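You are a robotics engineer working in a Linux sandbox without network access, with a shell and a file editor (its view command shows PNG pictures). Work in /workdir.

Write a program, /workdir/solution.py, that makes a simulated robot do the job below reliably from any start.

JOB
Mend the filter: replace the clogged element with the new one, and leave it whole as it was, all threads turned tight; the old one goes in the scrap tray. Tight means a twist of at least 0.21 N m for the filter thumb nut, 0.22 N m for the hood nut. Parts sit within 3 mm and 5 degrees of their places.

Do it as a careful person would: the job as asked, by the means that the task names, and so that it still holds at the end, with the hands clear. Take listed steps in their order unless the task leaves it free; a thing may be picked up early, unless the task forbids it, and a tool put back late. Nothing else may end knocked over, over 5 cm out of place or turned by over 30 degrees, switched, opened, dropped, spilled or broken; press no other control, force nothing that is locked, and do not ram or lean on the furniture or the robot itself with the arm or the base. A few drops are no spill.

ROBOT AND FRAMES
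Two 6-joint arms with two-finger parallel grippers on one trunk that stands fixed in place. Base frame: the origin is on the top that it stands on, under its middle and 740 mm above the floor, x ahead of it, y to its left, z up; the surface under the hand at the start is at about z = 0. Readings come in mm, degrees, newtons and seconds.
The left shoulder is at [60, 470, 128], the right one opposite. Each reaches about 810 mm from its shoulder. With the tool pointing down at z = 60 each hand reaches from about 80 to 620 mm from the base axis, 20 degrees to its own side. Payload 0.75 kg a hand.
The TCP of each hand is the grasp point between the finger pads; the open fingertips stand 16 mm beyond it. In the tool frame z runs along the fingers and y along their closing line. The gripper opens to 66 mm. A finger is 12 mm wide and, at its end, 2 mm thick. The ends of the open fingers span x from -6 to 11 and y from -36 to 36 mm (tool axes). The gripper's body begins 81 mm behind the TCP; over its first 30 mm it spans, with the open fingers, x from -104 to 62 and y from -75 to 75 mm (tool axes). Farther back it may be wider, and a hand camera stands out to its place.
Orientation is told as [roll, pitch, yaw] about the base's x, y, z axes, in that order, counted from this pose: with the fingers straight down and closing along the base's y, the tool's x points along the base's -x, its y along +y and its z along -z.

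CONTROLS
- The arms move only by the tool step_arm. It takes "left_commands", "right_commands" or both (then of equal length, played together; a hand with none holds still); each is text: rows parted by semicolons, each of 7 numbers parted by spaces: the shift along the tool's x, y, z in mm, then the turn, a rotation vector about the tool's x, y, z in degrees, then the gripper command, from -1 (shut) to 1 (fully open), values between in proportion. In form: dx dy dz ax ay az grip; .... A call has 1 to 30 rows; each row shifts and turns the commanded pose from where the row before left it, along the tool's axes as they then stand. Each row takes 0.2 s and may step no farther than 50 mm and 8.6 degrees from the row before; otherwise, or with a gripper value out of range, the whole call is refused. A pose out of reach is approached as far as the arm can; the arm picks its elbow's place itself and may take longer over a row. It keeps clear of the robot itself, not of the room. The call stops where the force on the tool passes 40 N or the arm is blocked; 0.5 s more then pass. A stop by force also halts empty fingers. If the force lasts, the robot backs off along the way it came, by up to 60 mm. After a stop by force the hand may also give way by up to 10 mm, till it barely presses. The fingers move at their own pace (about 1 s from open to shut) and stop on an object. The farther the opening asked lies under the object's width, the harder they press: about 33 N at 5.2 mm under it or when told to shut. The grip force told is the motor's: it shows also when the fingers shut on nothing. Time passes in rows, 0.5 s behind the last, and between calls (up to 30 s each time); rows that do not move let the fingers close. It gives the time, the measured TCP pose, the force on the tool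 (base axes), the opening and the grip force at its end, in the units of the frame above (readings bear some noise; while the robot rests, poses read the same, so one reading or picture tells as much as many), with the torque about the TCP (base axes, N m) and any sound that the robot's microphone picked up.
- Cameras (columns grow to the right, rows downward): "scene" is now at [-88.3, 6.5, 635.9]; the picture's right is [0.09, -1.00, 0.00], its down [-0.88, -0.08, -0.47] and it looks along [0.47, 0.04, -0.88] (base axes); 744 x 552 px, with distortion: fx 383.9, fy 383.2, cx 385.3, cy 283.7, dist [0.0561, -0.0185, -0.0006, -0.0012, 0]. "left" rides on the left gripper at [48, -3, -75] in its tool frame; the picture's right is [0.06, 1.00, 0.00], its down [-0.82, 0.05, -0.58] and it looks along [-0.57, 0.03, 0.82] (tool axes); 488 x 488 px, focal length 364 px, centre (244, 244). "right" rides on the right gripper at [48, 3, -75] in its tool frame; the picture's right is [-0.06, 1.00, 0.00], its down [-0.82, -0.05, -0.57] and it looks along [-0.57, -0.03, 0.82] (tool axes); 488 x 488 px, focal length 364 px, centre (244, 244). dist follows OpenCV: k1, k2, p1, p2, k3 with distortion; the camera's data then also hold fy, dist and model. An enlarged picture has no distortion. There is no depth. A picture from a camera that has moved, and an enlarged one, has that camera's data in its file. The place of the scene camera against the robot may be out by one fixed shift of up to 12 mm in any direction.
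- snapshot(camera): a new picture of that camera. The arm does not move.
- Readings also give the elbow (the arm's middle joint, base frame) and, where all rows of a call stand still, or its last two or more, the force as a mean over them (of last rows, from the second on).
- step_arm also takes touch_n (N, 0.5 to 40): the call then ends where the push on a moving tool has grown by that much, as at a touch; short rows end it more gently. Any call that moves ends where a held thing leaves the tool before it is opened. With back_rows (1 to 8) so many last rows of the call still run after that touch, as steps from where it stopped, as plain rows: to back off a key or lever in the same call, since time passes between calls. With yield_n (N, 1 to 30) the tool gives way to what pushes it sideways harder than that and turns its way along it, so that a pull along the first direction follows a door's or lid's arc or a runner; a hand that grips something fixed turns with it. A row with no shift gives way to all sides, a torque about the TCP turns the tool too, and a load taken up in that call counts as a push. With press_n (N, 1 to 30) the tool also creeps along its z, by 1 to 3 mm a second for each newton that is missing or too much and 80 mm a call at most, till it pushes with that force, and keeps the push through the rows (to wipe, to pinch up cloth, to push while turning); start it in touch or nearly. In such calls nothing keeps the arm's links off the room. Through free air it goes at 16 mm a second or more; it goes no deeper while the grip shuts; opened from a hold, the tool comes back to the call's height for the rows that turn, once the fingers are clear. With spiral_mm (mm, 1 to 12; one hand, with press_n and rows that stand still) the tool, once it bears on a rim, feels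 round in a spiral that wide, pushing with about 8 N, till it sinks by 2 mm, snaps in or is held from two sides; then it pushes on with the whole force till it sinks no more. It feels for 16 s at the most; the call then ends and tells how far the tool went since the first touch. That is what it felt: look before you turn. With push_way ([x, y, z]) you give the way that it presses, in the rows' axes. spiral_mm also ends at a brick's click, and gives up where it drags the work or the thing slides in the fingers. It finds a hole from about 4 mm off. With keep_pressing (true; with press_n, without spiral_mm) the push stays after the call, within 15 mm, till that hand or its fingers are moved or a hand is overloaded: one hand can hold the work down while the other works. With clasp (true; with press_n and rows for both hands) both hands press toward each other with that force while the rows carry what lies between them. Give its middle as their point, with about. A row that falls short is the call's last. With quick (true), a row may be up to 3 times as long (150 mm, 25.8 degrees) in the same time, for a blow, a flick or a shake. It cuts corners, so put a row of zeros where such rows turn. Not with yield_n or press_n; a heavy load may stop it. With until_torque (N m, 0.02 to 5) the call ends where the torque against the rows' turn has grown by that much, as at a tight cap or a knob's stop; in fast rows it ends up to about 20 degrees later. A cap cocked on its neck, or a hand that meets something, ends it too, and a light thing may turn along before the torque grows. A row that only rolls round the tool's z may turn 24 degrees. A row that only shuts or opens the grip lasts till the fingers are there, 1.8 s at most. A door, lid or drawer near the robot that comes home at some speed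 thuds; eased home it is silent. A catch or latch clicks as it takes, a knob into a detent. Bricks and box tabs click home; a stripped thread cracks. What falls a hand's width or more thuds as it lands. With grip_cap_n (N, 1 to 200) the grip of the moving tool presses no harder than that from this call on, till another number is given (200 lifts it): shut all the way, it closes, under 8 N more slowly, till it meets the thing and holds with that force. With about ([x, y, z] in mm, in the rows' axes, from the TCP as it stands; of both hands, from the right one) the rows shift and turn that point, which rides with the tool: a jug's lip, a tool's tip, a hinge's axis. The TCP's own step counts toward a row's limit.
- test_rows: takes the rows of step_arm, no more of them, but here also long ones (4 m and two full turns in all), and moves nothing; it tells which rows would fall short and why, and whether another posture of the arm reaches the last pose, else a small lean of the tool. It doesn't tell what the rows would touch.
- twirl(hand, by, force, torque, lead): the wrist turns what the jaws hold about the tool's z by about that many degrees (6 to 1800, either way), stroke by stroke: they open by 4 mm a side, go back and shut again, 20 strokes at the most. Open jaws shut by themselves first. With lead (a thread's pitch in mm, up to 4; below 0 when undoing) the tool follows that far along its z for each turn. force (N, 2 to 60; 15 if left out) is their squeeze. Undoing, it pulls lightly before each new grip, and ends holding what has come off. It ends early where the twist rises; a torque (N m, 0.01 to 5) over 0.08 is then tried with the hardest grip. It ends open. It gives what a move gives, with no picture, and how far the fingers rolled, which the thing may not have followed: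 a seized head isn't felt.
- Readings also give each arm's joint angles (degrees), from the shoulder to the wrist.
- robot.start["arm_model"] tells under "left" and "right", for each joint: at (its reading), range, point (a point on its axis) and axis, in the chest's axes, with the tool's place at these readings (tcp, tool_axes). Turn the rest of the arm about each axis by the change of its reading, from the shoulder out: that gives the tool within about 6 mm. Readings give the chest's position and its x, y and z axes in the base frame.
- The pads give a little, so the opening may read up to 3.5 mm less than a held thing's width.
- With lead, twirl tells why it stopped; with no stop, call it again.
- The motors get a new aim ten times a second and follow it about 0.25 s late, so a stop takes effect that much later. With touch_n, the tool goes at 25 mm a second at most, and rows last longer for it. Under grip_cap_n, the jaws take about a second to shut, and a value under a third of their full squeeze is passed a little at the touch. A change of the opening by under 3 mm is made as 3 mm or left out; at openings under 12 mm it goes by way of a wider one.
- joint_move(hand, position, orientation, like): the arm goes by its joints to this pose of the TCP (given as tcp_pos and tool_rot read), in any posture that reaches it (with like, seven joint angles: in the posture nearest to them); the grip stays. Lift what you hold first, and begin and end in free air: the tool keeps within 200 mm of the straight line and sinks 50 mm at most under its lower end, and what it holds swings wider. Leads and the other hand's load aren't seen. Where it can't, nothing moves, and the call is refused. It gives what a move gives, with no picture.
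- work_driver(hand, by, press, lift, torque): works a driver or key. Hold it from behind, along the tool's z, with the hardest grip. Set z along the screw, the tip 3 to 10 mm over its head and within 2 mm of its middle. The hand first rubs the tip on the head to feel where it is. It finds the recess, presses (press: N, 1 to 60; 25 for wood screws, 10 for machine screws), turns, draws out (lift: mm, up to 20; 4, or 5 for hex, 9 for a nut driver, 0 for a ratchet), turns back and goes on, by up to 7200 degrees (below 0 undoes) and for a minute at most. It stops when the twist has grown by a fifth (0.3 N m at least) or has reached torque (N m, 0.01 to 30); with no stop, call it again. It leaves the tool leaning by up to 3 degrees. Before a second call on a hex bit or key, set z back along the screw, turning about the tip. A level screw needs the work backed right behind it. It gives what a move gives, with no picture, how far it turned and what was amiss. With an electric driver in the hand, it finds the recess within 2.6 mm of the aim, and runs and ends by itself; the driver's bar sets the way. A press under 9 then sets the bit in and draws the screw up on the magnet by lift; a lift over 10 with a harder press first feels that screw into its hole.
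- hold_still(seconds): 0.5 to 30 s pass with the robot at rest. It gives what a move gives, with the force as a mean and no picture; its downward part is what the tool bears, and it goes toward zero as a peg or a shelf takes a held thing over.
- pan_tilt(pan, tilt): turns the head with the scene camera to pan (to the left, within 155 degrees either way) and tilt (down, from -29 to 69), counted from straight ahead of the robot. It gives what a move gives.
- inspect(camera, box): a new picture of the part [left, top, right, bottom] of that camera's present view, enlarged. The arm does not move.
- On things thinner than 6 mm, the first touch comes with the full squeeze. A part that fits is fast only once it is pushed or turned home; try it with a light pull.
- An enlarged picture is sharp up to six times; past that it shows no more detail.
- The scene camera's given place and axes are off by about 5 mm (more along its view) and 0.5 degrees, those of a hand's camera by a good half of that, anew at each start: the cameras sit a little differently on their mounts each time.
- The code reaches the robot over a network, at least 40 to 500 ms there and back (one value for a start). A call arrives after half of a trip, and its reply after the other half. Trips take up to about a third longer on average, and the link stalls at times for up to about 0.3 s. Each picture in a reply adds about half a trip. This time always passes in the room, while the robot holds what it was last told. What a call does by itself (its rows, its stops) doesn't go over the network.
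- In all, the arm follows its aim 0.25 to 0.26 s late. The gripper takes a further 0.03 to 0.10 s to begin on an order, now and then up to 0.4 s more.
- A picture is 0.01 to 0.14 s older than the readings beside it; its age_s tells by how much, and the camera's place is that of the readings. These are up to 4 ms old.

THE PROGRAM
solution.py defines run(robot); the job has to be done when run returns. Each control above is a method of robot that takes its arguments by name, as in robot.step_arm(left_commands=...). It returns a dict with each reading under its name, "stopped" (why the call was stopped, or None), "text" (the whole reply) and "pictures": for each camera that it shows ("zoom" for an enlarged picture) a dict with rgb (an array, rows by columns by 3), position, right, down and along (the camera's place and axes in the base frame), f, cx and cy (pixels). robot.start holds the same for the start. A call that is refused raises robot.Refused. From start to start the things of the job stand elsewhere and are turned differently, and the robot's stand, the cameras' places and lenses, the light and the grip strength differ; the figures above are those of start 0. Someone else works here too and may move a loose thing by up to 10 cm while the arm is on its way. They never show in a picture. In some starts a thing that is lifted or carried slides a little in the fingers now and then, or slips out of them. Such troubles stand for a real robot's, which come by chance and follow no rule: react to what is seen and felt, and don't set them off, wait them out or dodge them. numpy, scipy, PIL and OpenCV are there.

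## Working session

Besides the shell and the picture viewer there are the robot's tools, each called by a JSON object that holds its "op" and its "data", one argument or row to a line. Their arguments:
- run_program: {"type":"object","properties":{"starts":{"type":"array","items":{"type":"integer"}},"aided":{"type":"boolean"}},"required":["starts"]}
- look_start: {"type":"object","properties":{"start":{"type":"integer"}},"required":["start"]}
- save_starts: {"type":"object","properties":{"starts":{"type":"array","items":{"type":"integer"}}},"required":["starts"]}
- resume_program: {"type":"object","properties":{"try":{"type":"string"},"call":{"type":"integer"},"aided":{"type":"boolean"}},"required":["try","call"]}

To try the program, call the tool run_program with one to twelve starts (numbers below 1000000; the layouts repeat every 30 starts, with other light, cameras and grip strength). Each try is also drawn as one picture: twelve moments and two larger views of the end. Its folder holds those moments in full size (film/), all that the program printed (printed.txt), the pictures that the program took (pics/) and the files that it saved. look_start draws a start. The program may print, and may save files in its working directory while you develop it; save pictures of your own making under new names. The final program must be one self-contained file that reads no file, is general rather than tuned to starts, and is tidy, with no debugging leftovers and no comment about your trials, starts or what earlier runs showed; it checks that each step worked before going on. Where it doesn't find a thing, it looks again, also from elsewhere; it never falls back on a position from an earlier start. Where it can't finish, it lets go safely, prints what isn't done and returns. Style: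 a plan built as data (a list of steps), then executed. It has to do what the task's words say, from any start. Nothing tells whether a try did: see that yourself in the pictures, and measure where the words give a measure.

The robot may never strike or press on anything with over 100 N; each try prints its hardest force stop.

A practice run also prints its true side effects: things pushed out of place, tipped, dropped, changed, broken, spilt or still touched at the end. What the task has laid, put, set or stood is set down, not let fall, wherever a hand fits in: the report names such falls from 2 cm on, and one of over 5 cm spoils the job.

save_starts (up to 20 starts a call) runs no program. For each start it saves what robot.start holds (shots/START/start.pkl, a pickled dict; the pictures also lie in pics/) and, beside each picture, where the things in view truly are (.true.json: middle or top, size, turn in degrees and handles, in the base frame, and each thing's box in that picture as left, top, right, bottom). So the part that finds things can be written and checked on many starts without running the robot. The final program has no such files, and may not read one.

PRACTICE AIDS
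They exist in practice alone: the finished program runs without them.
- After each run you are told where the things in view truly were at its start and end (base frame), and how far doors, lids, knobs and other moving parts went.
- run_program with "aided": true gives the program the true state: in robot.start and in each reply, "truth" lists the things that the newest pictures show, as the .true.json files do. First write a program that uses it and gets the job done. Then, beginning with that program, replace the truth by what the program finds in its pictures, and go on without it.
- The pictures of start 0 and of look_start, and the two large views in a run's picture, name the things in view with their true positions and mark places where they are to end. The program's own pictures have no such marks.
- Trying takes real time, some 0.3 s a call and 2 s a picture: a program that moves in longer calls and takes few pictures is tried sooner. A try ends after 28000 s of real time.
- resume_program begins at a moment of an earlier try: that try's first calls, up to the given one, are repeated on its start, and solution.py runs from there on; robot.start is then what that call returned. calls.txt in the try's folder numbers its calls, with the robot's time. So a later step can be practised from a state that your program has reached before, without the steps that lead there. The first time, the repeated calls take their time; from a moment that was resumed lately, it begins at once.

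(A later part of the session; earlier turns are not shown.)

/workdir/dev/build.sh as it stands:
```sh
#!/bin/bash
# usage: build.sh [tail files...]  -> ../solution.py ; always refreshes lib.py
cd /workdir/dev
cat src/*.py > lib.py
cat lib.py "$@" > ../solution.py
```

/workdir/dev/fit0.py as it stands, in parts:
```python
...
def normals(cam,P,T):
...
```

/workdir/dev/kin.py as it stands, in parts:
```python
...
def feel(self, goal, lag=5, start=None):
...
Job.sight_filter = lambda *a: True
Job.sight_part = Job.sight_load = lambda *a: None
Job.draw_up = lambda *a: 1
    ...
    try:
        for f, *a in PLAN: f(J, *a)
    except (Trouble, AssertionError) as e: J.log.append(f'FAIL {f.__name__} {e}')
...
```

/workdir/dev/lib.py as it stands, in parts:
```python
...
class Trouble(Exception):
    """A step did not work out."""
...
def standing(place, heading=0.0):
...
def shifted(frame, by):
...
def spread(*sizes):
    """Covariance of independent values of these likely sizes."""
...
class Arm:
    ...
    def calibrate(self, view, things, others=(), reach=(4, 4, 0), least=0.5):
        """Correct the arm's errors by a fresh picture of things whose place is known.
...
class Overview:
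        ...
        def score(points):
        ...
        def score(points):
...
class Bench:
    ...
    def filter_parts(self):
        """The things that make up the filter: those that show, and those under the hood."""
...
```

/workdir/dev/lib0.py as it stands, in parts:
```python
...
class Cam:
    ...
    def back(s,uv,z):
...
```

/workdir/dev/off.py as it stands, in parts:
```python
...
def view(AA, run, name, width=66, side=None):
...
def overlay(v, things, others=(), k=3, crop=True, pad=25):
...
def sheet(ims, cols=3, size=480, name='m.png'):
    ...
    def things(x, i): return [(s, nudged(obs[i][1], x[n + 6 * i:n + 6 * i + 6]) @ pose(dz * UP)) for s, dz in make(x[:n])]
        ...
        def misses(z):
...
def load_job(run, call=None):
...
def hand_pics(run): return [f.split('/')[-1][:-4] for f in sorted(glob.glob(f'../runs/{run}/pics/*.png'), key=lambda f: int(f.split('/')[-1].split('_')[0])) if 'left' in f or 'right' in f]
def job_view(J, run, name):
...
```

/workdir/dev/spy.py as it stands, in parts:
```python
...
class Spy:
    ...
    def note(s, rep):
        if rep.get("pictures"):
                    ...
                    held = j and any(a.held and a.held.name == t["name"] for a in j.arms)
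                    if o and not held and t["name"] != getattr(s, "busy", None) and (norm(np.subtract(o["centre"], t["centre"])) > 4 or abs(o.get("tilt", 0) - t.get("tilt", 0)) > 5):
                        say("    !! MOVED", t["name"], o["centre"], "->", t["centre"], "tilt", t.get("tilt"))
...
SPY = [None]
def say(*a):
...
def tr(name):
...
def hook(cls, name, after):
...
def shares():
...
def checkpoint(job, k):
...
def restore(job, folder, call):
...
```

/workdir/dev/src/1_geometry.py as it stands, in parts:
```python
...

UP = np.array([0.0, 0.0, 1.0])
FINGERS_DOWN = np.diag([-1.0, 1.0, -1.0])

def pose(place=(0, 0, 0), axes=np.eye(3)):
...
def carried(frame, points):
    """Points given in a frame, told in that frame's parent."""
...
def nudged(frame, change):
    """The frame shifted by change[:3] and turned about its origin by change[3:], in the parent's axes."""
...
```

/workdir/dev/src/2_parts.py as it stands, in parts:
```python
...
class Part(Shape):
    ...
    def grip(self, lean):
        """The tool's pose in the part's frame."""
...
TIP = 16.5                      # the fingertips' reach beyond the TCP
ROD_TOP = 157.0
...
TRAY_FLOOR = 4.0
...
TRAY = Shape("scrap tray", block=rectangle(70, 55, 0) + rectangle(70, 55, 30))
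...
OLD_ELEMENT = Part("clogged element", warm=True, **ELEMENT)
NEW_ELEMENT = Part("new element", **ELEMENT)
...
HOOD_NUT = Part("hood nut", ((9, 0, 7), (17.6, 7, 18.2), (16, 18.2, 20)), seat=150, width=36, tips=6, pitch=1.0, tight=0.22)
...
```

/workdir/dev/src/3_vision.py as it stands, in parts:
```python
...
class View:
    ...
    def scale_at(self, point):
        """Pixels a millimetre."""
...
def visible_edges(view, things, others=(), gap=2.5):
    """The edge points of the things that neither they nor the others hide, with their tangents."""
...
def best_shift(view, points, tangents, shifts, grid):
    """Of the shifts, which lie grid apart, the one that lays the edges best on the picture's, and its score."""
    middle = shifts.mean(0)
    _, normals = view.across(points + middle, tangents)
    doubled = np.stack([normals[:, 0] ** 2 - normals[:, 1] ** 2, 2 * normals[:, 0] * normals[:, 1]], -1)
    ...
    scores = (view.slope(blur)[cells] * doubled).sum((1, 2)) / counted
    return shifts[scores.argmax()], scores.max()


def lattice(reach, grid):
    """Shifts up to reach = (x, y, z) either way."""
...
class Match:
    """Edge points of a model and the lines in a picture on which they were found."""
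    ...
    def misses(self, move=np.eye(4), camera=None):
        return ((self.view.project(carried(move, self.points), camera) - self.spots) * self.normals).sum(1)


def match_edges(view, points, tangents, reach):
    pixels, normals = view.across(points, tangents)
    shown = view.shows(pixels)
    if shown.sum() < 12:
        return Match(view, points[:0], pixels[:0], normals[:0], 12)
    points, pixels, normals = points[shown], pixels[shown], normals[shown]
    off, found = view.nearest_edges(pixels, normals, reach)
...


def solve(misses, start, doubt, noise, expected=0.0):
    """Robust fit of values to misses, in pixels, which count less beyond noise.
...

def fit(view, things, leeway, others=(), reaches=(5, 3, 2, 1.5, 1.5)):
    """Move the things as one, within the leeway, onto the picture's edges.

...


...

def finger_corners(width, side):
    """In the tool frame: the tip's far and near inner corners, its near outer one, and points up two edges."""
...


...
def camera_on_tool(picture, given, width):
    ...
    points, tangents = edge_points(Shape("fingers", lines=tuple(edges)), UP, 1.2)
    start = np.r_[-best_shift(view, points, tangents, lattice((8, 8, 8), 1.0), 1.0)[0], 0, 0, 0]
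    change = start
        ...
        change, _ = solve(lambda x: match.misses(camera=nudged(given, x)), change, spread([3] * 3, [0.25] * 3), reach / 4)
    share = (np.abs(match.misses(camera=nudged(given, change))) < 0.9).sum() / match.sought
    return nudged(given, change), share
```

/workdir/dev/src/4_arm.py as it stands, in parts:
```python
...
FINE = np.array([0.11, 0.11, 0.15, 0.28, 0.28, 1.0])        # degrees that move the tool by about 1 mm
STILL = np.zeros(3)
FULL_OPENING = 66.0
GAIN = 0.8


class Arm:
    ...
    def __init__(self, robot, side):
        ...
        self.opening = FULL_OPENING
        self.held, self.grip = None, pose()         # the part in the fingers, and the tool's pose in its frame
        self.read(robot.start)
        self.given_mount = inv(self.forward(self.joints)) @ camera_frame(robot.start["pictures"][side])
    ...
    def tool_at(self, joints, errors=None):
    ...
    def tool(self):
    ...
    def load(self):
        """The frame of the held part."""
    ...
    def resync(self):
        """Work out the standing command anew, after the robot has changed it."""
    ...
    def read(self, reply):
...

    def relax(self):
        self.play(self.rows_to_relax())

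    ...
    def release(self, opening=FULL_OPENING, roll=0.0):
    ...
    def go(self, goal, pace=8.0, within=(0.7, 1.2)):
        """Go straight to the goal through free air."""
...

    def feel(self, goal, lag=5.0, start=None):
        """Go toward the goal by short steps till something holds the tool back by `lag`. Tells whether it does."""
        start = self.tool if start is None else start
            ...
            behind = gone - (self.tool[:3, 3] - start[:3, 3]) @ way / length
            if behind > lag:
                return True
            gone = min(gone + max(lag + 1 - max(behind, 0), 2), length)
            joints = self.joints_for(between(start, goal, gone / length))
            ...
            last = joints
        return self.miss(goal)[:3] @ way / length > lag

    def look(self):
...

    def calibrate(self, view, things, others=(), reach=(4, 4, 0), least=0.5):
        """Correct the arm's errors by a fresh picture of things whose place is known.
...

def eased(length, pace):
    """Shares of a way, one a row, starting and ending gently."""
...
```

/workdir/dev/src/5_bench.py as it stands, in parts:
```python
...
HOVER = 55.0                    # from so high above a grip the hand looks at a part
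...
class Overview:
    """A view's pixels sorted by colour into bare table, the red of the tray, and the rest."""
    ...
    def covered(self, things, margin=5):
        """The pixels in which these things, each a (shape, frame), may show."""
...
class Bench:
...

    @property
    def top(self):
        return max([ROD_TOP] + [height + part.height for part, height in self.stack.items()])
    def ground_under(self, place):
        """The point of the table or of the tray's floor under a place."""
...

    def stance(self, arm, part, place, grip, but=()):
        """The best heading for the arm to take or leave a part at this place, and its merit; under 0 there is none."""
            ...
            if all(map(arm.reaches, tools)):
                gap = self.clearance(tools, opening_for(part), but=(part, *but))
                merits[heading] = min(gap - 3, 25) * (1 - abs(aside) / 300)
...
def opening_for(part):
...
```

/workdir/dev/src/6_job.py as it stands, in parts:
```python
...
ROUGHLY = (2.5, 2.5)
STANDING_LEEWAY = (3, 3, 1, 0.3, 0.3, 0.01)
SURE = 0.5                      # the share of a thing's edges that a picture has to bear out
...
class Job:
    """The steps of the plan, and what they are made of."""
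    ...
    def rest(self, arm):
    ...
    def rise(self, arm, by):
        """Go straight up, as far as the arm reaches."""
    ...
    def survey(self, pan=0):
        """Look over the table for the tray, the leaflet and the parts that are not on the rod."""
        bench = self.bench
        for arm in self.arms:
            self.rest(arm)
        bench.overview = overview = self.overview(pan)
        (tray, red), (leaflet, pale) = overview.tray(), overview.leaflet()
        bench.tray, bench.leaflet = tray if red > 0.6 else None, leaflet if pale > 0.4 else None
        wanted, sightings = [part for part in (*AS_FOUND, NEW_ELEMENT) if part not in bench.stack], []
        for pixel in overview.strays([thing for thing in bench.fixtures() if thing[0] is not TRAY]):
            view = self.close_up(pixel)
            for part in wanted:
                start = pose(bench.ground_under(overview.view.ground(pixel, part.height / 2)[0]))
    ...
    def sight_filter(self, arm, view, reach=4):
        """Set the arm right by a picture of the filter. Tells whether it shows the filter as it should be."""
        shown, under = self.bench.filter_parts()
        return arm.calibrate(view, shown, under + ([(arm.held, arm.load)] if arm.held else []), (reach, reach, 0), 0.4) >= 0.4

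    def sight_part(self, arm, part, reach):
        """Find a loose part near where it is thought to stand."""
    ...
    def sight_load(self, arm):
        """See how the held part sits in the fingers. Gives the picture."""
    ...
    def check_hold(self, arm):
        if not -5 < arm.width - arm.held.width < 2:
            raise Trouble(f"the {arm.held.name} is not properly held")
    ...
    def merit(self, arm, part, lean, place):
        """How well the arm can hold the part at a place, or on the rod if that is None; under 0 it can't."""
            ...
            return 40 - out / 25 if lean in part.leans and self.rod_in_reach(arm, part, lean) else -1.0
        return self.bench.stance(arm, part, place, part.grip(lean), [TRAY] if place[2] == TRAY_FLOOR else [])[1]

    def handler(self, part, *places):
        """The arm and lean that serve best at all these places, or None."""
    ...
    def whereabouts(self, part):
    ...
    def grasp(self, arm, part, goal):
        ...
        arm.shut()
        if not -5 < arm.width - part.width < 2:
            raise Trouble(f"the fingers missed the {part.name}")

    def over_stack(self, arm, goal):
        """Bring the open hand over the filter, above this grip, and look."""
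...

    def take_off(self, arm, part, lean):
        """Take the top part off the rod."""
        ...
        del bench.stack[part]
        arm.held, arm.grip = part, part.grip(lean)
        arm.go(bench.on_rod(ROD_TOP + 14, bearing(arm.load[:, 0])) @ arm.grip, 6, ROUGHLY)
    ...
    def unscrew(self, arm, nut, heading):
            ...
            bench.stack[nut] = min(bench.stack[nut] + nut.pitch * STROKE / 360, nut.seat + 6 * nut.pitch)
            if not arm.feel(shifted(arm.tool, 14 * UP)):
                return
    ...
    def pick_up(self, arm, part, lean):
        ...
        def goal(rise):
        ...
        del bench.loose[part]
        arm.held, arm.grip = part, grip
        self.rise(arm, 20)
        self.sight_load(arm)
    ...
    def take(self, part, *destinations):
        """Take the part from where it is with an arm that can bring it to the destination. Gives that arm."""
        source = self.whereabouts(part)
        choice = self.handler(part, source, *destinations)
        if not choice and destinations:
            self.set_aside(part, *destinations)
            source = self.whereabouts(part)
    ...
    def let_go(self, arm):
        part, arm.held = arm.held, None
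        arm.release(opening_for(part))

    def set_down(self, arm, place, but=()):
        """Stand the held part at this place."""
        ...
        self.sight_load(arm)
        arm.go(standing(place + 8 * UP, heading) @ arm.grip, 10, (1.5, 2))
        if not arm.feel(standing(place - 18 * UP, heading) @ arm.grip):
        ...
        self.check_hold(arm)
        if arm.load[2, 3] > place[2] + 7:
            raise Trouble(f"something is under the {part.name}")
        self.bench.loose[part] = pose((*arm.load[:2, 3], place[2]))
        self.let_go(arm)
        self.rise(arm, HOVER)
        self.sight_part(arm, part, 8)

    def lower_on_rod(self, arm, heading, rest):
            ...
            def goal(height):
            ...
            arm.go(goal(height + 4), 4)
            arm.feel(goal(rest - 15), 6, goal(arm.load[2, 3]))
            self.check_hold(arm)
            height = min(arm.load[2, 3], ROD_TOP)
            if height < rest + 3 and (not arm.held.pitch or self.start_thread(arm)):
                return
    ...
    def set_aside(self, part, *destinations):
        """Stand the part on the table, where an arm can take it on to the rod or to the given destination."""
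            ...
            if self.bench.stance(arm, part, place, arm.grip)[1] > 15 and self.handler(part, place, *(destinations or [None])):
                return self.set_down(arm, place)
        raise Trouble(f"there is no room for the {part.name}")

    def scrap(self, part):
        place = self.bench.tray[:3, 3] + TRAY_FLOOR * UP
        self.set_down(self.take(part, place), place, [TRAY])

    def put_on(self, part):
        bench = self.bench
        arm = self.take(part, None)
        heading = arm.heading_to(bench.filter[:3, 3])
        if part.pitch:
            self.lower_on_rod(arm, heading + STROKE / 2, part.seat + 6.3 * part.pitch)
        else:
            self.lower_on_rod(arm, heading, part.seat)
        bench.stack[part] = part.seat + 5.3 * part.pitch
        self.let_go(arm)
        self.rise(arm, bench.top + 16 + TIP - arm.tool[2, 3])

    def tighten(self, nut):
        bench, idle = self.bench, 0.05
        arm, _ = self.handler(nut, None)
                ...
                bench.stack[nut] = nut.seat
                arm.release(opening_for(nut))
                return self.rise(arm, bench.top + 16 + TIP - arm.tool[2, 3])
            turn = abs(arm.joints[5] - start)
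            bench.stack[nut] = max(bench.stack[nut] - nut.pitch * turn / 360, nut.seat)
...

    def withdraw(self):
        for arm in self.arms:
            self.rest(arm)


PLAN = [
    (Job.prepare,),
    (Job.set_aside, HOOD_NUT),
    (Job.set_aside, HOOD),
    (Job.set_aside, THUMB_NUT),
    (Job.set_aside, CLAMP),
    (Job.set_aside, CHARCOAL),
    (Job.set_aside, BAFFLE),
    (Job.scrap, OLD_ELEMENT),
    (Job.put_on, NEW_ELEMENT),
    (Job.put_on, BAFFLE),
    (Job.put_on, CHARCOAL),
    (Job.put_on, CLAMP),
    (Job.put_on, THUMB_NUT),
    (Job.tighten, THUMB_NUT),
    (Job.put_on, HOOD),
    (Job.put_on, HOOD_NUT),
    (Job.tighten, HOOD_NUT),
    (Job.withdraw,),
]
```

View /workdir/dev/m.png

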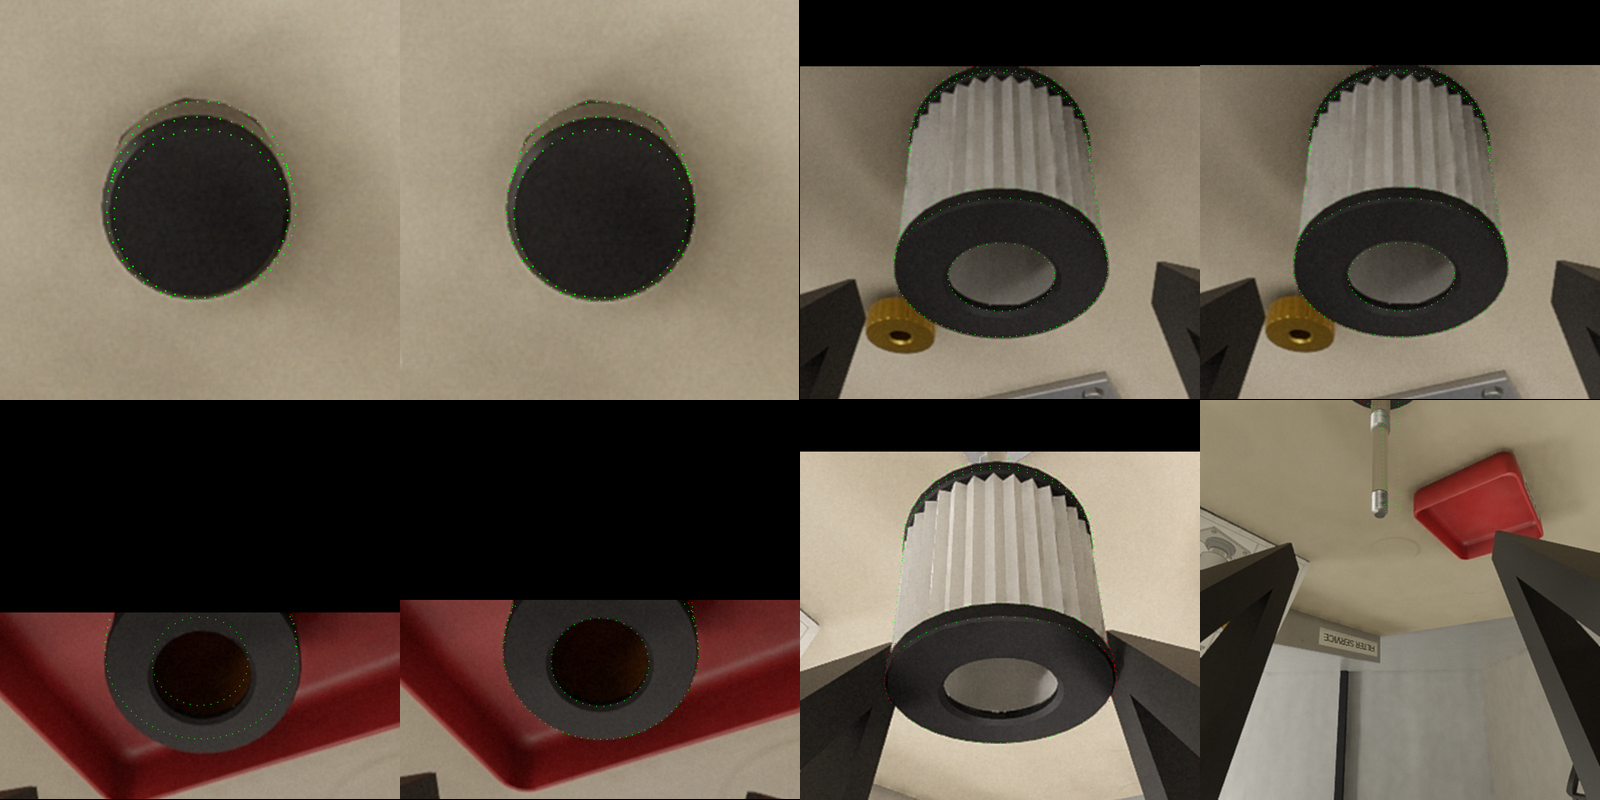

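```bash
cd /workdir/runs && head -n 14 026_start5/calls.txt | cut -c1-120; tail -n 3 026_start5/calls.txt | cut -c1-120; ls 026_start5/pics/*.png | head -n 12 | xargs -n1 basename | tr '\n' ' '; echo; grep -h "feel True.*load" 026_start6/log.txt | tail -n 12 | cut -c1-120; grep -h "cal " 026_start9/log.txt | cut -c1-120; du -sh /workdir/runs; df -h /workdir | tail -1
```

```text
1 5.6 s step_arm
2 6.4 s step_arm
3 6.5 s snapshot
4 12.6 s step_arm
5 13.4 s step_arm
6 13.5 s snapshot
7 14.7 s pan_tilt
8 14.8 s snapshot
9 16.2 s pan_tilt
10 16.3 s snapshot
11 17.1 s inspect
12 17.2 s inspect
13 23.8 s step_arm
14 24.6 s step_arm
729 1379.4 s step_arm
730 1382.6 s step_arm
731 1383.3 s step_arm
000_left.png 000_right.png 000_scene.png 004_right.png 008_left.png 010_scene.png 012_scene.png 013_zoom.png 014_zoom.png 018_left.png 022_left.png 026_left.png 
[250]   feel True F [ 0.8  0.7 28.4] tw 0.03 load [ 261.2 -236.2   -0.6]
[276]   feel True F [ 0.2 -1.3 16.2] tw 0.08 load [ 380.6 -208.7    0.7]
[297]   feel True F [-0.5  0.9 14.5] tw 0.07 load [288.4 156.2   4.3]
[361]   feel True F [ 1.5  2.4 12.8] tw 0.04 load [219.5   1.5  29.9]
[403]   feel True F [ 4.6 11.  19.1] tw -0.01 load [219.2   0.9  74.5]
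[446]   feel True F [ 3.9 11.7 19.2] tw 0.04 load [220.1   0.8  83.5]
[487]   feel True F [ 5.5 13.5 17.7] tw 0.04 load [219.7   1.  102.7]
[522]   feel True F [ 3.5 10.3 19.5] tw -0.02 load [216.7  -0.7 118.2]
[525]   feel True F [ -3.3 -12.7 -27. ] tw 0.04 load [219.7  -1.6 117.3]
[641]   feel True F [ 5.9 12.4 18.4] tw 0.02 load [221.9   4.5  21. ]
[675]   feel True F [ 5.5 20.5 10.2] tw 0.01 load [217.8   0.1 158. ]
[678]   feel True F [-10.  -23.3 -12.4] tw -0.04 load [218.1   0.3 157.4]
[16]   cal left 0.48 [9.1 7.1 2.4] [-0.3  0.  -0.1  1.1  2.8  0.7 13.  -0.7  5.8]
[19]   cal left 0.53 [-0.3 -3.2 -1.6] [-0.8  0.7  0.4  1.7  1.5 -0.3 10.2 -0.6 11.2]
[22]   cal left 0.50 [-1.9 -2.  -3.2] [-0.8  1.4  0.2  1.8  0.9 -0.4  7.9  1.5 13. ]
[25]   cal left 0.68 [ 2.3 -1.7 -0.7] [-0.6  1.6  0.1  2.   0.4 -0.1 11.   2.5 13.1]
[30]   cal right 0.78 [ 5.5 -5.9 -3.9] [-0.6  0.1  0.2  0.8 -0.9  2.9  3.3 -7.3 -3.5]
[33]   cal right 0.79 [0.3 1.  2.7] [-0.7 -0.7  1.   1.  -0.8  2.5  4.9 -2.2 -1.9]
[36]   cal right 0.77 [1.2 1.1 0.4] [-0.6 -0.6  1.2  1.  -0.9  2.7  7.  -1.7 -0.2]
[39]   cal right 0.76 [-1.9  0.5 -1.9] [-0.4 -0.2  1.   0.9 -1.   2.8  6.1 -2.8  0.2]
[42]   cal right 0.86 [0.7 0.2 0.8] [-0.4 -0.3  1.2  0.9 -1.   2.8  6.6 -2.   0.7]
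[106]   cal right 0.78 [0.3 0.5 0.2] [-0.4 -0.3  1.   0.9 -0.9  2.8  7.  -1.8  0.4]
[131]   cal right 0.86 [-0.1 -0.2  0.5] [-0.4 -0.3  0.9  0.9 -0.8  2.8  6.9 -1.8  0.4]
[210]   cal right 0.88 [ 0.1 -0.   0.2] [-0.4 -0.3  0.9  0.9 -0.8  2.8  6.9 -1.7  0.6]
[234]   cal right 0.84 [-0.6 -0.3  0.2] [-0.4 -0.3  0.9  0.9 -0.8  2.8  6.5 -2.   0.6]
[255]   cal right 0.85 [ 0.1 -0.1 -0.2] [-0.4 -0.4  0.9  0.9 -0.8  2.8  6.5 -2.1  0.4]
[282]   cal left 0.56 [ 1.9 -0.4  1. ] [-0.8  1.5 -0.1  2.   0.6 -0.3 11.1  2.  12.1]
714M	/workdir/runs
/dev/vda        252G  2.5G   79G   3% /
```

```bash
cd /workdir/dev && cat > f2.py <<'EOF'
from off import *
import sys
run=sys.argv[1]; side=sys.argv[2]
J=load_job(run,60); A={a.side:a for a in J.arms}[side]; A.errors=np.zeros(9); A.doubt=spread([0.7]*3,[1.7]*3,[12,12,5]); A.width=66
names=[n for n in hand_pics(run) if side in n][2:6]; ims=[]; shown,under=J.bench.filter_parts()
for k,n in enumerate(names):
    _,v=job_view(J,run,n); sh=A.calibrate(v,shown,under,(10,10,0) if k else (45,45,0),0.4); print(n,round(sh,2),A.errors); ims.append(overlay(v,shown,under,pad=10))
sheet(ims,cols=4,size=450)
EOF
python3 f2.py 026_start9 left; grep mount ../runs/026_start9/log.txt
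```

```text
019_left 0.48 [-0.26  0.03 -0.11  1.08  2.85  0.71 13.03 -0.72  5.82]
023_left 0.53 [-0.79  0.66  0.4   1.72  1.53 -0.3  10.18 -0.6  11.19]
027_left 0.5 [-0.81  1.44  0.23  1.83  0.88 -0.38  7.94  1.45 13.03]
031_left 0.68 [-0.61  1.61  0.15  1.96  0.45 -0.1  11.    2.52 13.1 ]
[3]   mount 1.00 [-1.1  2.6  4.9]
[6]   mount 1.00 [-7.6 -2.4  0.7]
```

View /workdir/dev/m.png

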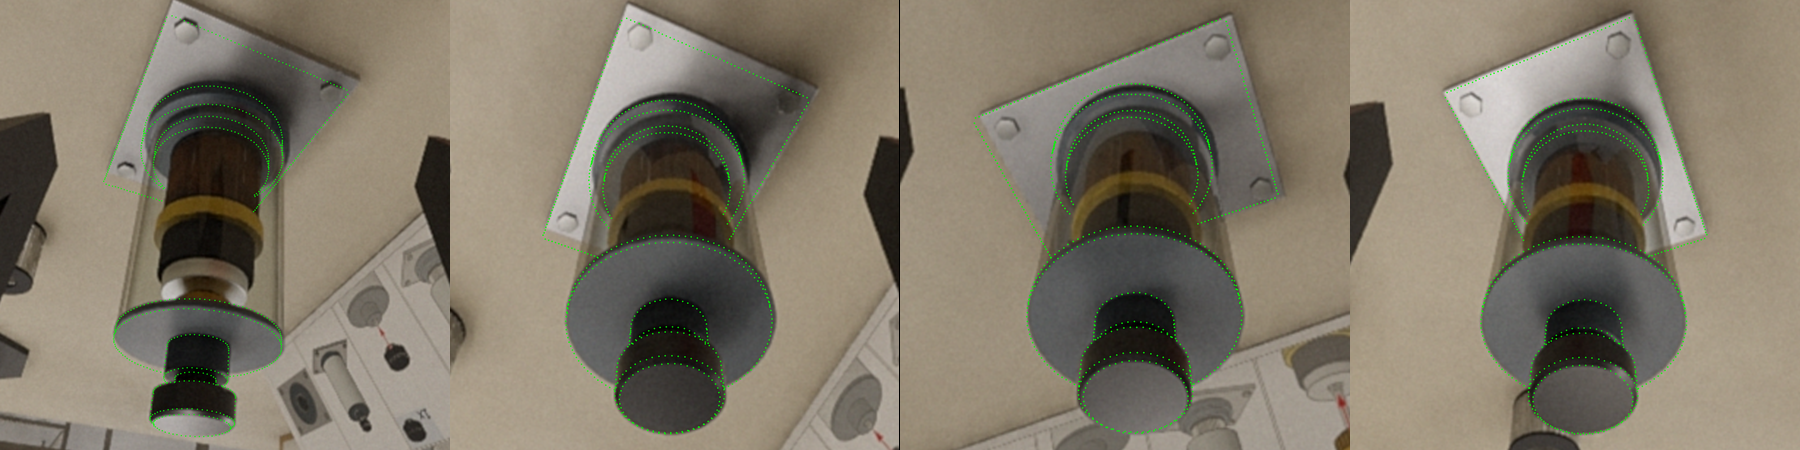

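```bash
cd /workdir/dev && python3 - <<'EOF'
p='src/3_vision.py'; s=open(p).read()
a=s.index("def fit(view, things"); b=s.index("def finger_corners")
s=s[:a]+'''def guesses(doubt, count):
    """No change, and then changes of the sizes that the doubt allows."""
    return np.random.default_rng(0).multivariate_normal(np.zeros(len(doubt)), doubt, count) * (np.arange(count) > 0)[:, None]


def locate(view, things, reach, leeway, others=(), grid=1.5):
    """Search within reach = (x, y, z) of where the things are thought to be, and fit them as one, within the leeway.

    Gives the move and the share of their edges that the picture bears out.
    """
    shape, frame = things[0]
    pivot = pose(carried(frame, UP * shape.height / 2))

    def move(change):
        return nudged(pivot, change) @ inv(pivot)

    def edges(change, gap):
        return visible_edges(view, [(shape, move(change) @ frame) for shape, frame in things], others, gap)

    best = np.eye(4), 0.0
    for change in guesses(spread(leeway), 8):
        change[:3] += best_shift(view, *edges(change, 3.5), lattice(reach, grid), grid)
        expected = np.r_[change[:3] * np.sign(reach), STILL]
        for near in (4, 3, 2, 1.5, 1.5):
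            match, undo = match_edges(view, *edges(change, 2.5), near), inv(move(change))
            change, _ = solve(lambda x: match.misses(move(x) @ undo), change, spread(leeway), near / 4, expected)
        best = max(best, (move(change), match.share(move(change) @ undo)), key=lambda result: result[1])
        if best[1] > 0.85:
            break
    return best


'''+s[b:]
s=s.replace('''the one that lays the edges best on the picture's, and its score."""
    middle = shifts.mean(0)
''','''the one that lays the edges best on the picture's."""
    middle = shifts.mean(0)
    if not len(points):
        return middle
''').replace("return shifts[scores.argmax()], scores.max()","return shifts[scores.argmax()]")
s=s.replace("lattice((8, 8, 8), 1.0), 1.0)[0], 0, 0, 0]","lattice((10, 10, 10), 1.0), 1.0), STILL]")
s=s.replace('''    share = (np.abs(match.misses(camera=nudged(given, change))) < 0.9).sum() / match.sought
    return nudged(given, change), share
''','''    return nudged(given, change), match.share(camera=nudged(given, change))
''')
s=s.replace('''* self.normals).sum(1)

''','''* self.normals).sum(1)

    def share(self, move=np.eye(4), camera=None):
        """How many of the edge points sought lie on an edge of the picture."""
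        slack = max(0.25 * self.view.scale_at(self.points.mean(0)), 0.9) if len(self.points) else 0
        return np.sum(np.abs(self.misses(move, camera)) < slack) / max(self.sought, 40)

''',1)
s=s.replace('''    if shown.sum() < 12:
        return Match(view, points[:0], pixels[:0], normals[:0], 12)
''','''    if not shown.any():
        return Match(view, points[:0], pixels[:0], normals[:0], 0)
''')
open(p,'w').write(s)
p='src/1_geometry.py'; s=open(p).read()
s=s.replace("UP = np.array([0.0, 0.0, 1.0])\n","UP, STILL = np.array([0.0, 0.0, 1.0]), np.zeros(3)\n"); open(p,'w').write(s)
p='src/4_arm.py'; s=open(p).read()
s=s.replace("STILL = np.zeros(3)\n","")
a=s.index("    def calibrate("); b=s.index("def eased(")
s=s[:a]+'''    def calibrate(self, view, things, others, reach, least):
        """Correct the arm's errors by a fresh picture of things whose place is known.

        Gives the share of their edges that the picture bears out; under `least` nothing changes.
        """
        def camera(x):
            return nudged(self.tool_at(self.joints, x) @ self.mount, x[9:])

        expected, doubt = np.r_[self.errors, np.zeros(6)], spread([0.05] * 6, [0.6] * 3, [0.3] * 3, [0.15] * 3)
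        doubt[:9, :9] += self.doubt
        fits = []
        for values in expected + guesses(doubt, 4 + reach // 3):
            view.frame = camera(values)
            values[6:9] -= best_shift(view, *visible_edges(view, things, others, 3.5), lattice((reach, reach, 0), 1.5), 1.5)
            for near in (8, 5, 3, 2, 1.5, 1.5):
                view.frame = camera(values)
                match = match_edges(view, *visible_edges(view, things, others), near)
                values, left = solve(lambda x: match.misses(camera=camera(x)), values, doubt, near / 4, expected)
            fits.append((match.share(camera=camera(values)), values, left))
        share, values, left = max(fits, key=lambda fit: fit[0])
        if share >= least:
            self.errors, self.doubt = values[:9], left[:9, :9]
        view.frame = camera(values if share >= least else expected)
        return share


'''+s[b:]
open(p,'w').write(s)
EOF
./build.sh; sed -i 's/(10,10,0) if k else (45,45,0)/10 if k else 45/' f2.py; time python3 f2.py 026_start9 left; cat > f1.py <<'EOF'
from off import *
import time
for s,part in ((2,HOOD_NUT),(3,NEW_ELEMENT),(9,OLD_ELEMENT)):
    run=f'026_start{s}'; J=load_job(run); A,v=job_view(J,run,hand_pics(run)[-3]); f=J.bench.loose[part]
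    for lee,g,r in (((3,3,3,.3,.3,.01),1.5,8),((3,3,3,.7,.7,.01),1.5,8)):
        t=time.time(); mv,sh=locate(v,[(part,f)],(r,r,0),lee,grid=g); print(s,round(sh,2),(mv@f)[:3,3]-f[:3,3],time.time()-t)
run='026_start4'; J=load_job(run); A,v=job_view(J,run,hand_pics(run)[-3]); v.frame=A.mount
mv,sh=locate(v,[(A.held,inv(A.grip))],(3,0,3),(2,.4,2,.7,3,.01),grid=1); print(sh,mv)
EOF
python3 f1.py
```

```text
019_left 0.7 [-0.16  0.19  0.18  2.23  0.39  0.46 16.01  3.59 -1.21]
023_left 0.76 [-0.51 -0.65  0.46  2.53  1.15 -0.07 16.08 -1.39 -2.53]
027_left 0.68 [-0.14 -0.27  0.31  2.41  0.99  0.23 16.37  0.18 -1.62]
031_left 0.79 [-0.18  0.11  0.04  2.46  0.91  0.27 17.77  2.08  0.68]
2 0.81 [ 0.38 -0.88 -0.33] 0.09473323822021484
2 0.81 [ 0.4  -0.87 -0.36] 0.07700252532958984
3 0.75 [-0.01  0.17  0.31] 0.11497974395751953
3 0.73 [0.01 0.2  0.31] 0.09794998168945312
9 0.89 [-0.2   0.98  6.28] 0.04036998748779297
9 0.97 [0.13 1.14 6.34] 0.02206277847290039
0.6198830409356725 [[ 1.   -0.    0.04 -2.19]
 [-0.    1.    0.   -0.07]
 [-0.04 -0.    1.    1.  ]
 [ 0.    0.    0.    1.  ]]
real	0m5.850s
user	0m5.607s
sys	0m0.439s
```

```bash
cd /workdir/dev && python3 - <<'EOF'
p='src/4_arm.py'; s=open(p).read()
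s=s.replace('''    def relax(self):
''','''    def wait(self, seconds):
        self.read(self.robot.hold_still(seconds=seconds))
        self.resync()

    def relax(self):
''')
s=s.replace('''            if behind > lag:
                return True
''','''            if behind > lag or behind > 2.5 and -self.force @ way / length > 22:
                return True
''')
s=s.replace('''gone = min(gone + max(lag + 1 - max(behind, 0), 2), length)''','''gone = min(gone + max(pace - max(behind, 0), 2), length)''')
s=s.replace('''def feel(self, goal, lag=5.0, start=None):
        """Go toward the goal by short steps till something holds the tool back by `lag`. Tells whether it does."""''','''def feel(self, goal, pace=5.0, start=None):
        """Go toward the goal by short steps till something holds the tool back. Tells whether it does."""''')
s=s.replace("behind > lag or","behind > LAG or").replace("@ way / length > lag","@ way / length > LAG")
s=s.replace("GAIN = 0.8\n","GAIN = 0.8\nLAG = 5.5                                                   # so far behind its command, the tool has met something\n")
s=s.replace('''    @property
    def twist(self):''','''    def grips(self, part):
        return self.opening == 0 and -5 < self.width - part.width < 2

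    @property
    def twist(self):''')
open(p,'w').write(s)

p='src/6_job.py'; s=open(p).read()
s=s.replace("STANDING_LEEWAY = (3, 3, 1, 0.3, 0.3, 0.01)","STANDING_LEEWAY = (3, 3, 2.5, 0.5, 0.5, 0.01)")
s=s.replace("(reach, reach, 0), 0.4) >= 0.4","reach, 0.45) >= 0.45")
s=s.replace("if not -5 < arm.width - arm.held.width < 2:","if not arm.grips(arm.held):").replace("if not -5 < arm.width - part.width < 2:","if not arm.grips(part):")
a=s.index("    def over_stack("); b=s.index("    def take_off(")
s=s[:a]+'''    def check_stack(self, arm):
        arm.relax()
        if not self.sight_filter(arm, arm.look(), 8):
            raise Trouble("the filter does not look as it should")

    def over_stack(self, arm, goal):
        """Bring the open hand over this grip on the filter, and look."""
        height = self.bench.top + 16 + TIP - goal[2, 3]
        self.move(arm, shifted(goal, height * UP))
        arm.go(shifted(goal, min(height, 45) * UP), 10, ROUGHLY)
        self.check_stack(arm)

    def leave_stack(self, arm):
        """Let go of the top part, look that it sits right, and lift the hand clear."""
        self.let_go(arm)
        self.rise(arm, 35)
        self.check_stack(arm)
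        self.rise(arm, self.bench.top + 16 + TIP - arm.tool[2, 3])

'''+s[b:]
s=s.replace('''        part, arm.held = arm.held, None
        arm.release(opening_for(part))
''','''        arm.held = None
        arm.release(arm.width + 24)
''')
s=s.replace('''        self.let_go(arm)
        self.rise(arm, bench.top + 16 + TIP - arm.tool[2, 3])
''','''        self.leave_stack(arm)
''')
s=s.replace('''                arm.release(opening_for(nut))
                return self.rise(arm, bench.top + 16 + TIP - arm.tool[2, 3])
''','''                return self.leave_stack(arm)
''')
s=s.replace("arm.feel(shifted(arm.tool, 14 * UP))","arm.feel(shifted(arm.tool, 12 * UP), 4)")
s=s.replace("arm.feel(goal(rest - 15), 6, goal(arm.load[2, 3]))","arm.feel(goal(rest - 15), 6.5, goal(arm.load[2, 3]))")
s=s.replace("height = min(arm.load[2, 3], ROD_TOP)\n            if height < rest + 3 and","height = min(arm.load[2, 3], ROD_TOP)\n            if height < rest + 4 and")
s=s.replace("if arm.load[2, 3] > place[2] + 7:","if arm.load[2, 3] > place[2] + 9:").replace("pose((*arm.load[:2, 3], place[2]))","pose(arm.load[:3, 3])").replace("place + 8 * UP, heading) @ arm.grip, 10, (1.5, 2))","place + 10 * UP, heading) @ arm.grip, 10, (1.5, 2))")
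s=s.replace('''        self.rise(arm, HOVER)
        self.sight_part(arm, part, 8)
''','''        self.rise(arm, 30)
        self.sight_part(arm, part, 8)
        self.rise(arm, HOVER - 30)
''')
# taking with the part already in hand
s=s.replace('''        source = self.whereabouts(part)
        choice = self.handler(part, source, *destinations)
        if not choice and destinations:
''','''        for arm in self.arms:
            if arm.held is part:
                if all(self.merit(arm, part, arm.lean, place) > 0 for place in destinations):
                    return arm
                self.set_aside(part, *destinations)
        source = self.whereabouts(part)
        choice = self.handler(part, source, *destinations)
        if not choice and destinations:
''')
s=s.replace("arm.held, arm.grip = part, part.grip(lean)","arm.held, arm.grip, arm.lean = part, part.grip(lean), lean").replace("arm.held, arm.grip = part, grip\n","arm.held, arm.grip, arm.lean = part, grip, lean\n")
a=s.index("    def set_down("); b=s.index("        arm.go(standing(place + 10 * UP")
s=s[:a]+'''    def bring_over(self, arm, place):
        """Carry the held part to above this place. Gives its heading there and a picture."""
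        heading, _ = self.bench.stance(arm, arm.held, place, arm.grip)
        self.move(arm, standing(place + HOVER * UP, heading) @ arm.grip)
        return heading, self.sight_load(arm)

    def set_down(self, arm, place, heading):
        """Stand the held part at the place under it."""
        part = arm.held
'''+s[b:]
s=s.replace("return self.set_down(arm, place)","return self.set_down(arm, place, self.bring_over(arm, place)[0])")
s=s.replace(", part.grip(lean), [TRAY] if place[2] == TRAY_FLOOR else [])[1]",", part.grip(lean))[1]")
a=s.index("    def scrap("); b=s.index("    def put_on(")
s=s[:a]+'''    def scrap(self, part):
        """Stand the part in the middle of the tray."""
        bench = self.bench
        if bench.tray is None:
            raise Trouble("the scrap tray is not to be seen")
        if part in bench.loose and self.whereabouts(part)[2] == TRAY_FLOOR:
            return
        place = bench.ground_under(bench.tray[:3, 3])
        arm = self.take(part, place)
        heading, view = self.bring_over(arm, place)
        overview = Overview(view)
        view.mask[overview.covered([(part, arm.load)])] = 0
        tray, red = overview.tray()
        if red < 0.4 or norm(tray[:2, 3] - place[:2]) > 20:
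            raise Trouble("the scrap tray is not where it was")
        self.set_down(arm, place, heading)

'''+s[b:]
s=s.replace('''    def withdraw(self):
        for arm in self.arms:
            self.rest(arm)
''','''    def withdraw(self):
        """Take the hands away and look that the clogged element is still in the tray."""
        self.survey()
        self.scrap(OLD_ELEMENT)
        for arm in self.arms:
            self.rest(arm)

    # after a trouble

    def get_clear(self, arm):
        """Lift the hand out of its work, with the part if it still holds that."""
        bench = self.bench
        arm.wait(2)
        if not (arm.held and arm.grips(arm.held)):
            self.let_go(arm)
        lowest = min(arm.tool[2, 3] - TIP, arm.load[2, 3] if arm.held else np.inf)
        at_rod = norm((arm.tool - bench.filter)[:2, 3]) < 40 if bench.filter is not None else False
        height = (bench.top + 16 if at_rod else HOVER) - lowest
        if at_rod and arm.held and height > 12 and arm.feel(shifted(arm.tool, 12 * UP), 4):
            bench.stack[arm.held] = arm.load[2, 3]
            self.let_go(arm)
        self.rise(arm, height)

    def recover(self, pan):
        for arm in self.arms:
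            self.get_clear(arm)
        if self.bench.filter is not None:
            self.survey(pan)
''')
s=s.replace("if part not in bench.stack], []","if part not in bench.stack and all(arm.held is not part for arm in self.arms)], []")
open(p,'w').write(s)
p='src/4_arm.py'; s=open(p).read()
s=s.replace("        self.held, self.grip = None, pose()         # the part in the fingers, and the tool's pose in its frame\n","        self.held, self.grip, self.lean = None, pose(), 0       # the part in the fingers; the tool's pose in its frame\n")
open(p,'w').write(s)
p='src/5_bench.py'; s=open(p).read()
s=s.replace("def stance(self, arm, part, place, grip, but=()):","def stance(self, arm, part, place, grip):").replace("but=(part, *but))","but=(part, TRAY) if place[2] else (part,))")
open(p,'w').write(s)
EOF
cat >> spy.py <<'EOF'
hook(Overview, "tray", lambda o, ov: say(f"  tray {o[1]:.2f}", o[0][:2, 3], tr("scrap tray")))
def run(robot):
    robot = SPY[0] = Spy(robot); job = robot.job = Job(robot); first = 0; troubles = []
    if RESUME: first = restore(job, *RESUME)
    try:
        for k, (step, *args) in list(enumerate(PLAN))[first:]:
            checkpoint(job, k); robot.busy = args[0].name if args else None
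            say("==", step.__name__, robot.busy, "t", robot.last["clock"])
            for attempt, pan in enumerate((0, 0, -15, 15)):
                try:
                    if attempt: job.recover(pan)
                    step(job, *args); break
                except Trouble as e:
                    say("TROUBLE", e, shares(), [(a.side, a.width) for a in job.arms]); troubles.append(f"{len(robot.log)}:{e}"); checkpoint(job, k)
                    robot.hold_still(seconds=2); robot.snapshot(camera="scene"); say("   ", tr(robot.busy))
            else: print("GAVE UP", k); break
        else: print("DONE")
    except Exception as e:
        say(traceback.format_exc()[-900:], shares()); print("CRASH", k, len(robot.log), repr(e))
    print(troubles)
    pickle.dump(robot.log, open("log.pkl", "wb"))
RESUME = None
EOF
sed -i 's/if o and not held and t\["name"\] != getattr(s, "busy", None) and (/if o and not held and o["centre"][2] < 80 and t["centre"][2] < 80 and norm(np.subtract(o["centre"], t["centre"])[:2]) < 115 and (/' spy.py
sed -i 's/^Job.sight_part = Job.sight_load = lambda \*a: None/Job.sight_part = Job.sight_load = lambda *a: None\nJob.scrap = lambda s, p: (lambda pl: (lambda a: s.set_down(a, pl, s.bring_over(a, pl)[0]))(s.take(p, pl)))(s.bench.ground_under(s.bench.tray[:3, 3]))\nJob.withdraw = lambda s: [s.rest(a) for a in s.arms]/' kin.py; sed -i 's/^PLAN_.*//; s/for f, \*a in PLAN: f(J, \*a)/for f, *a in PLAN: getattr(J, f.__name__)(*a)/' kin.py
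./build.sh spy.py; python3 kin.py 0 1 13
```

```text
0 [270.   0.] [ 269. -170.] hoodn:r0(125,-75) filth:r20(485,-525) thumn:r0(185,-165) clamd:r0(365,-165) charc:r0(95,-165) baffd:r0(320,-255) cloge:r28(167,188) newe:r28 baffd:r0 filth:r20 hoodn:r0 gap 12 rows 2932 2s
1 [ 270. -150.] [ 296. -308.] hoodn:r0(125,-150) filth:r20(485,-525) thumn:r0(125,-60) clamd:r0(80,-225) charc:r0(305,-405) baffd:r0(305,-510) cloge:l35(250,220) newe:r28 baffd:r0 filth:r20 hoodn:r0 gap 12 rows 3004 3s
13 [270.  50.] [184. 143.] hoodn:l0(125,75) filth:l20(305,540) thumn:l0(95,150) clamd:l0(125,225) charc:l0(335,360) baffd:l0(485,510) cloge:l28(239,273) newe:l28 baffd:l0 filth:l20 hoodn:l0 gap 12 rows 2918 2s
```

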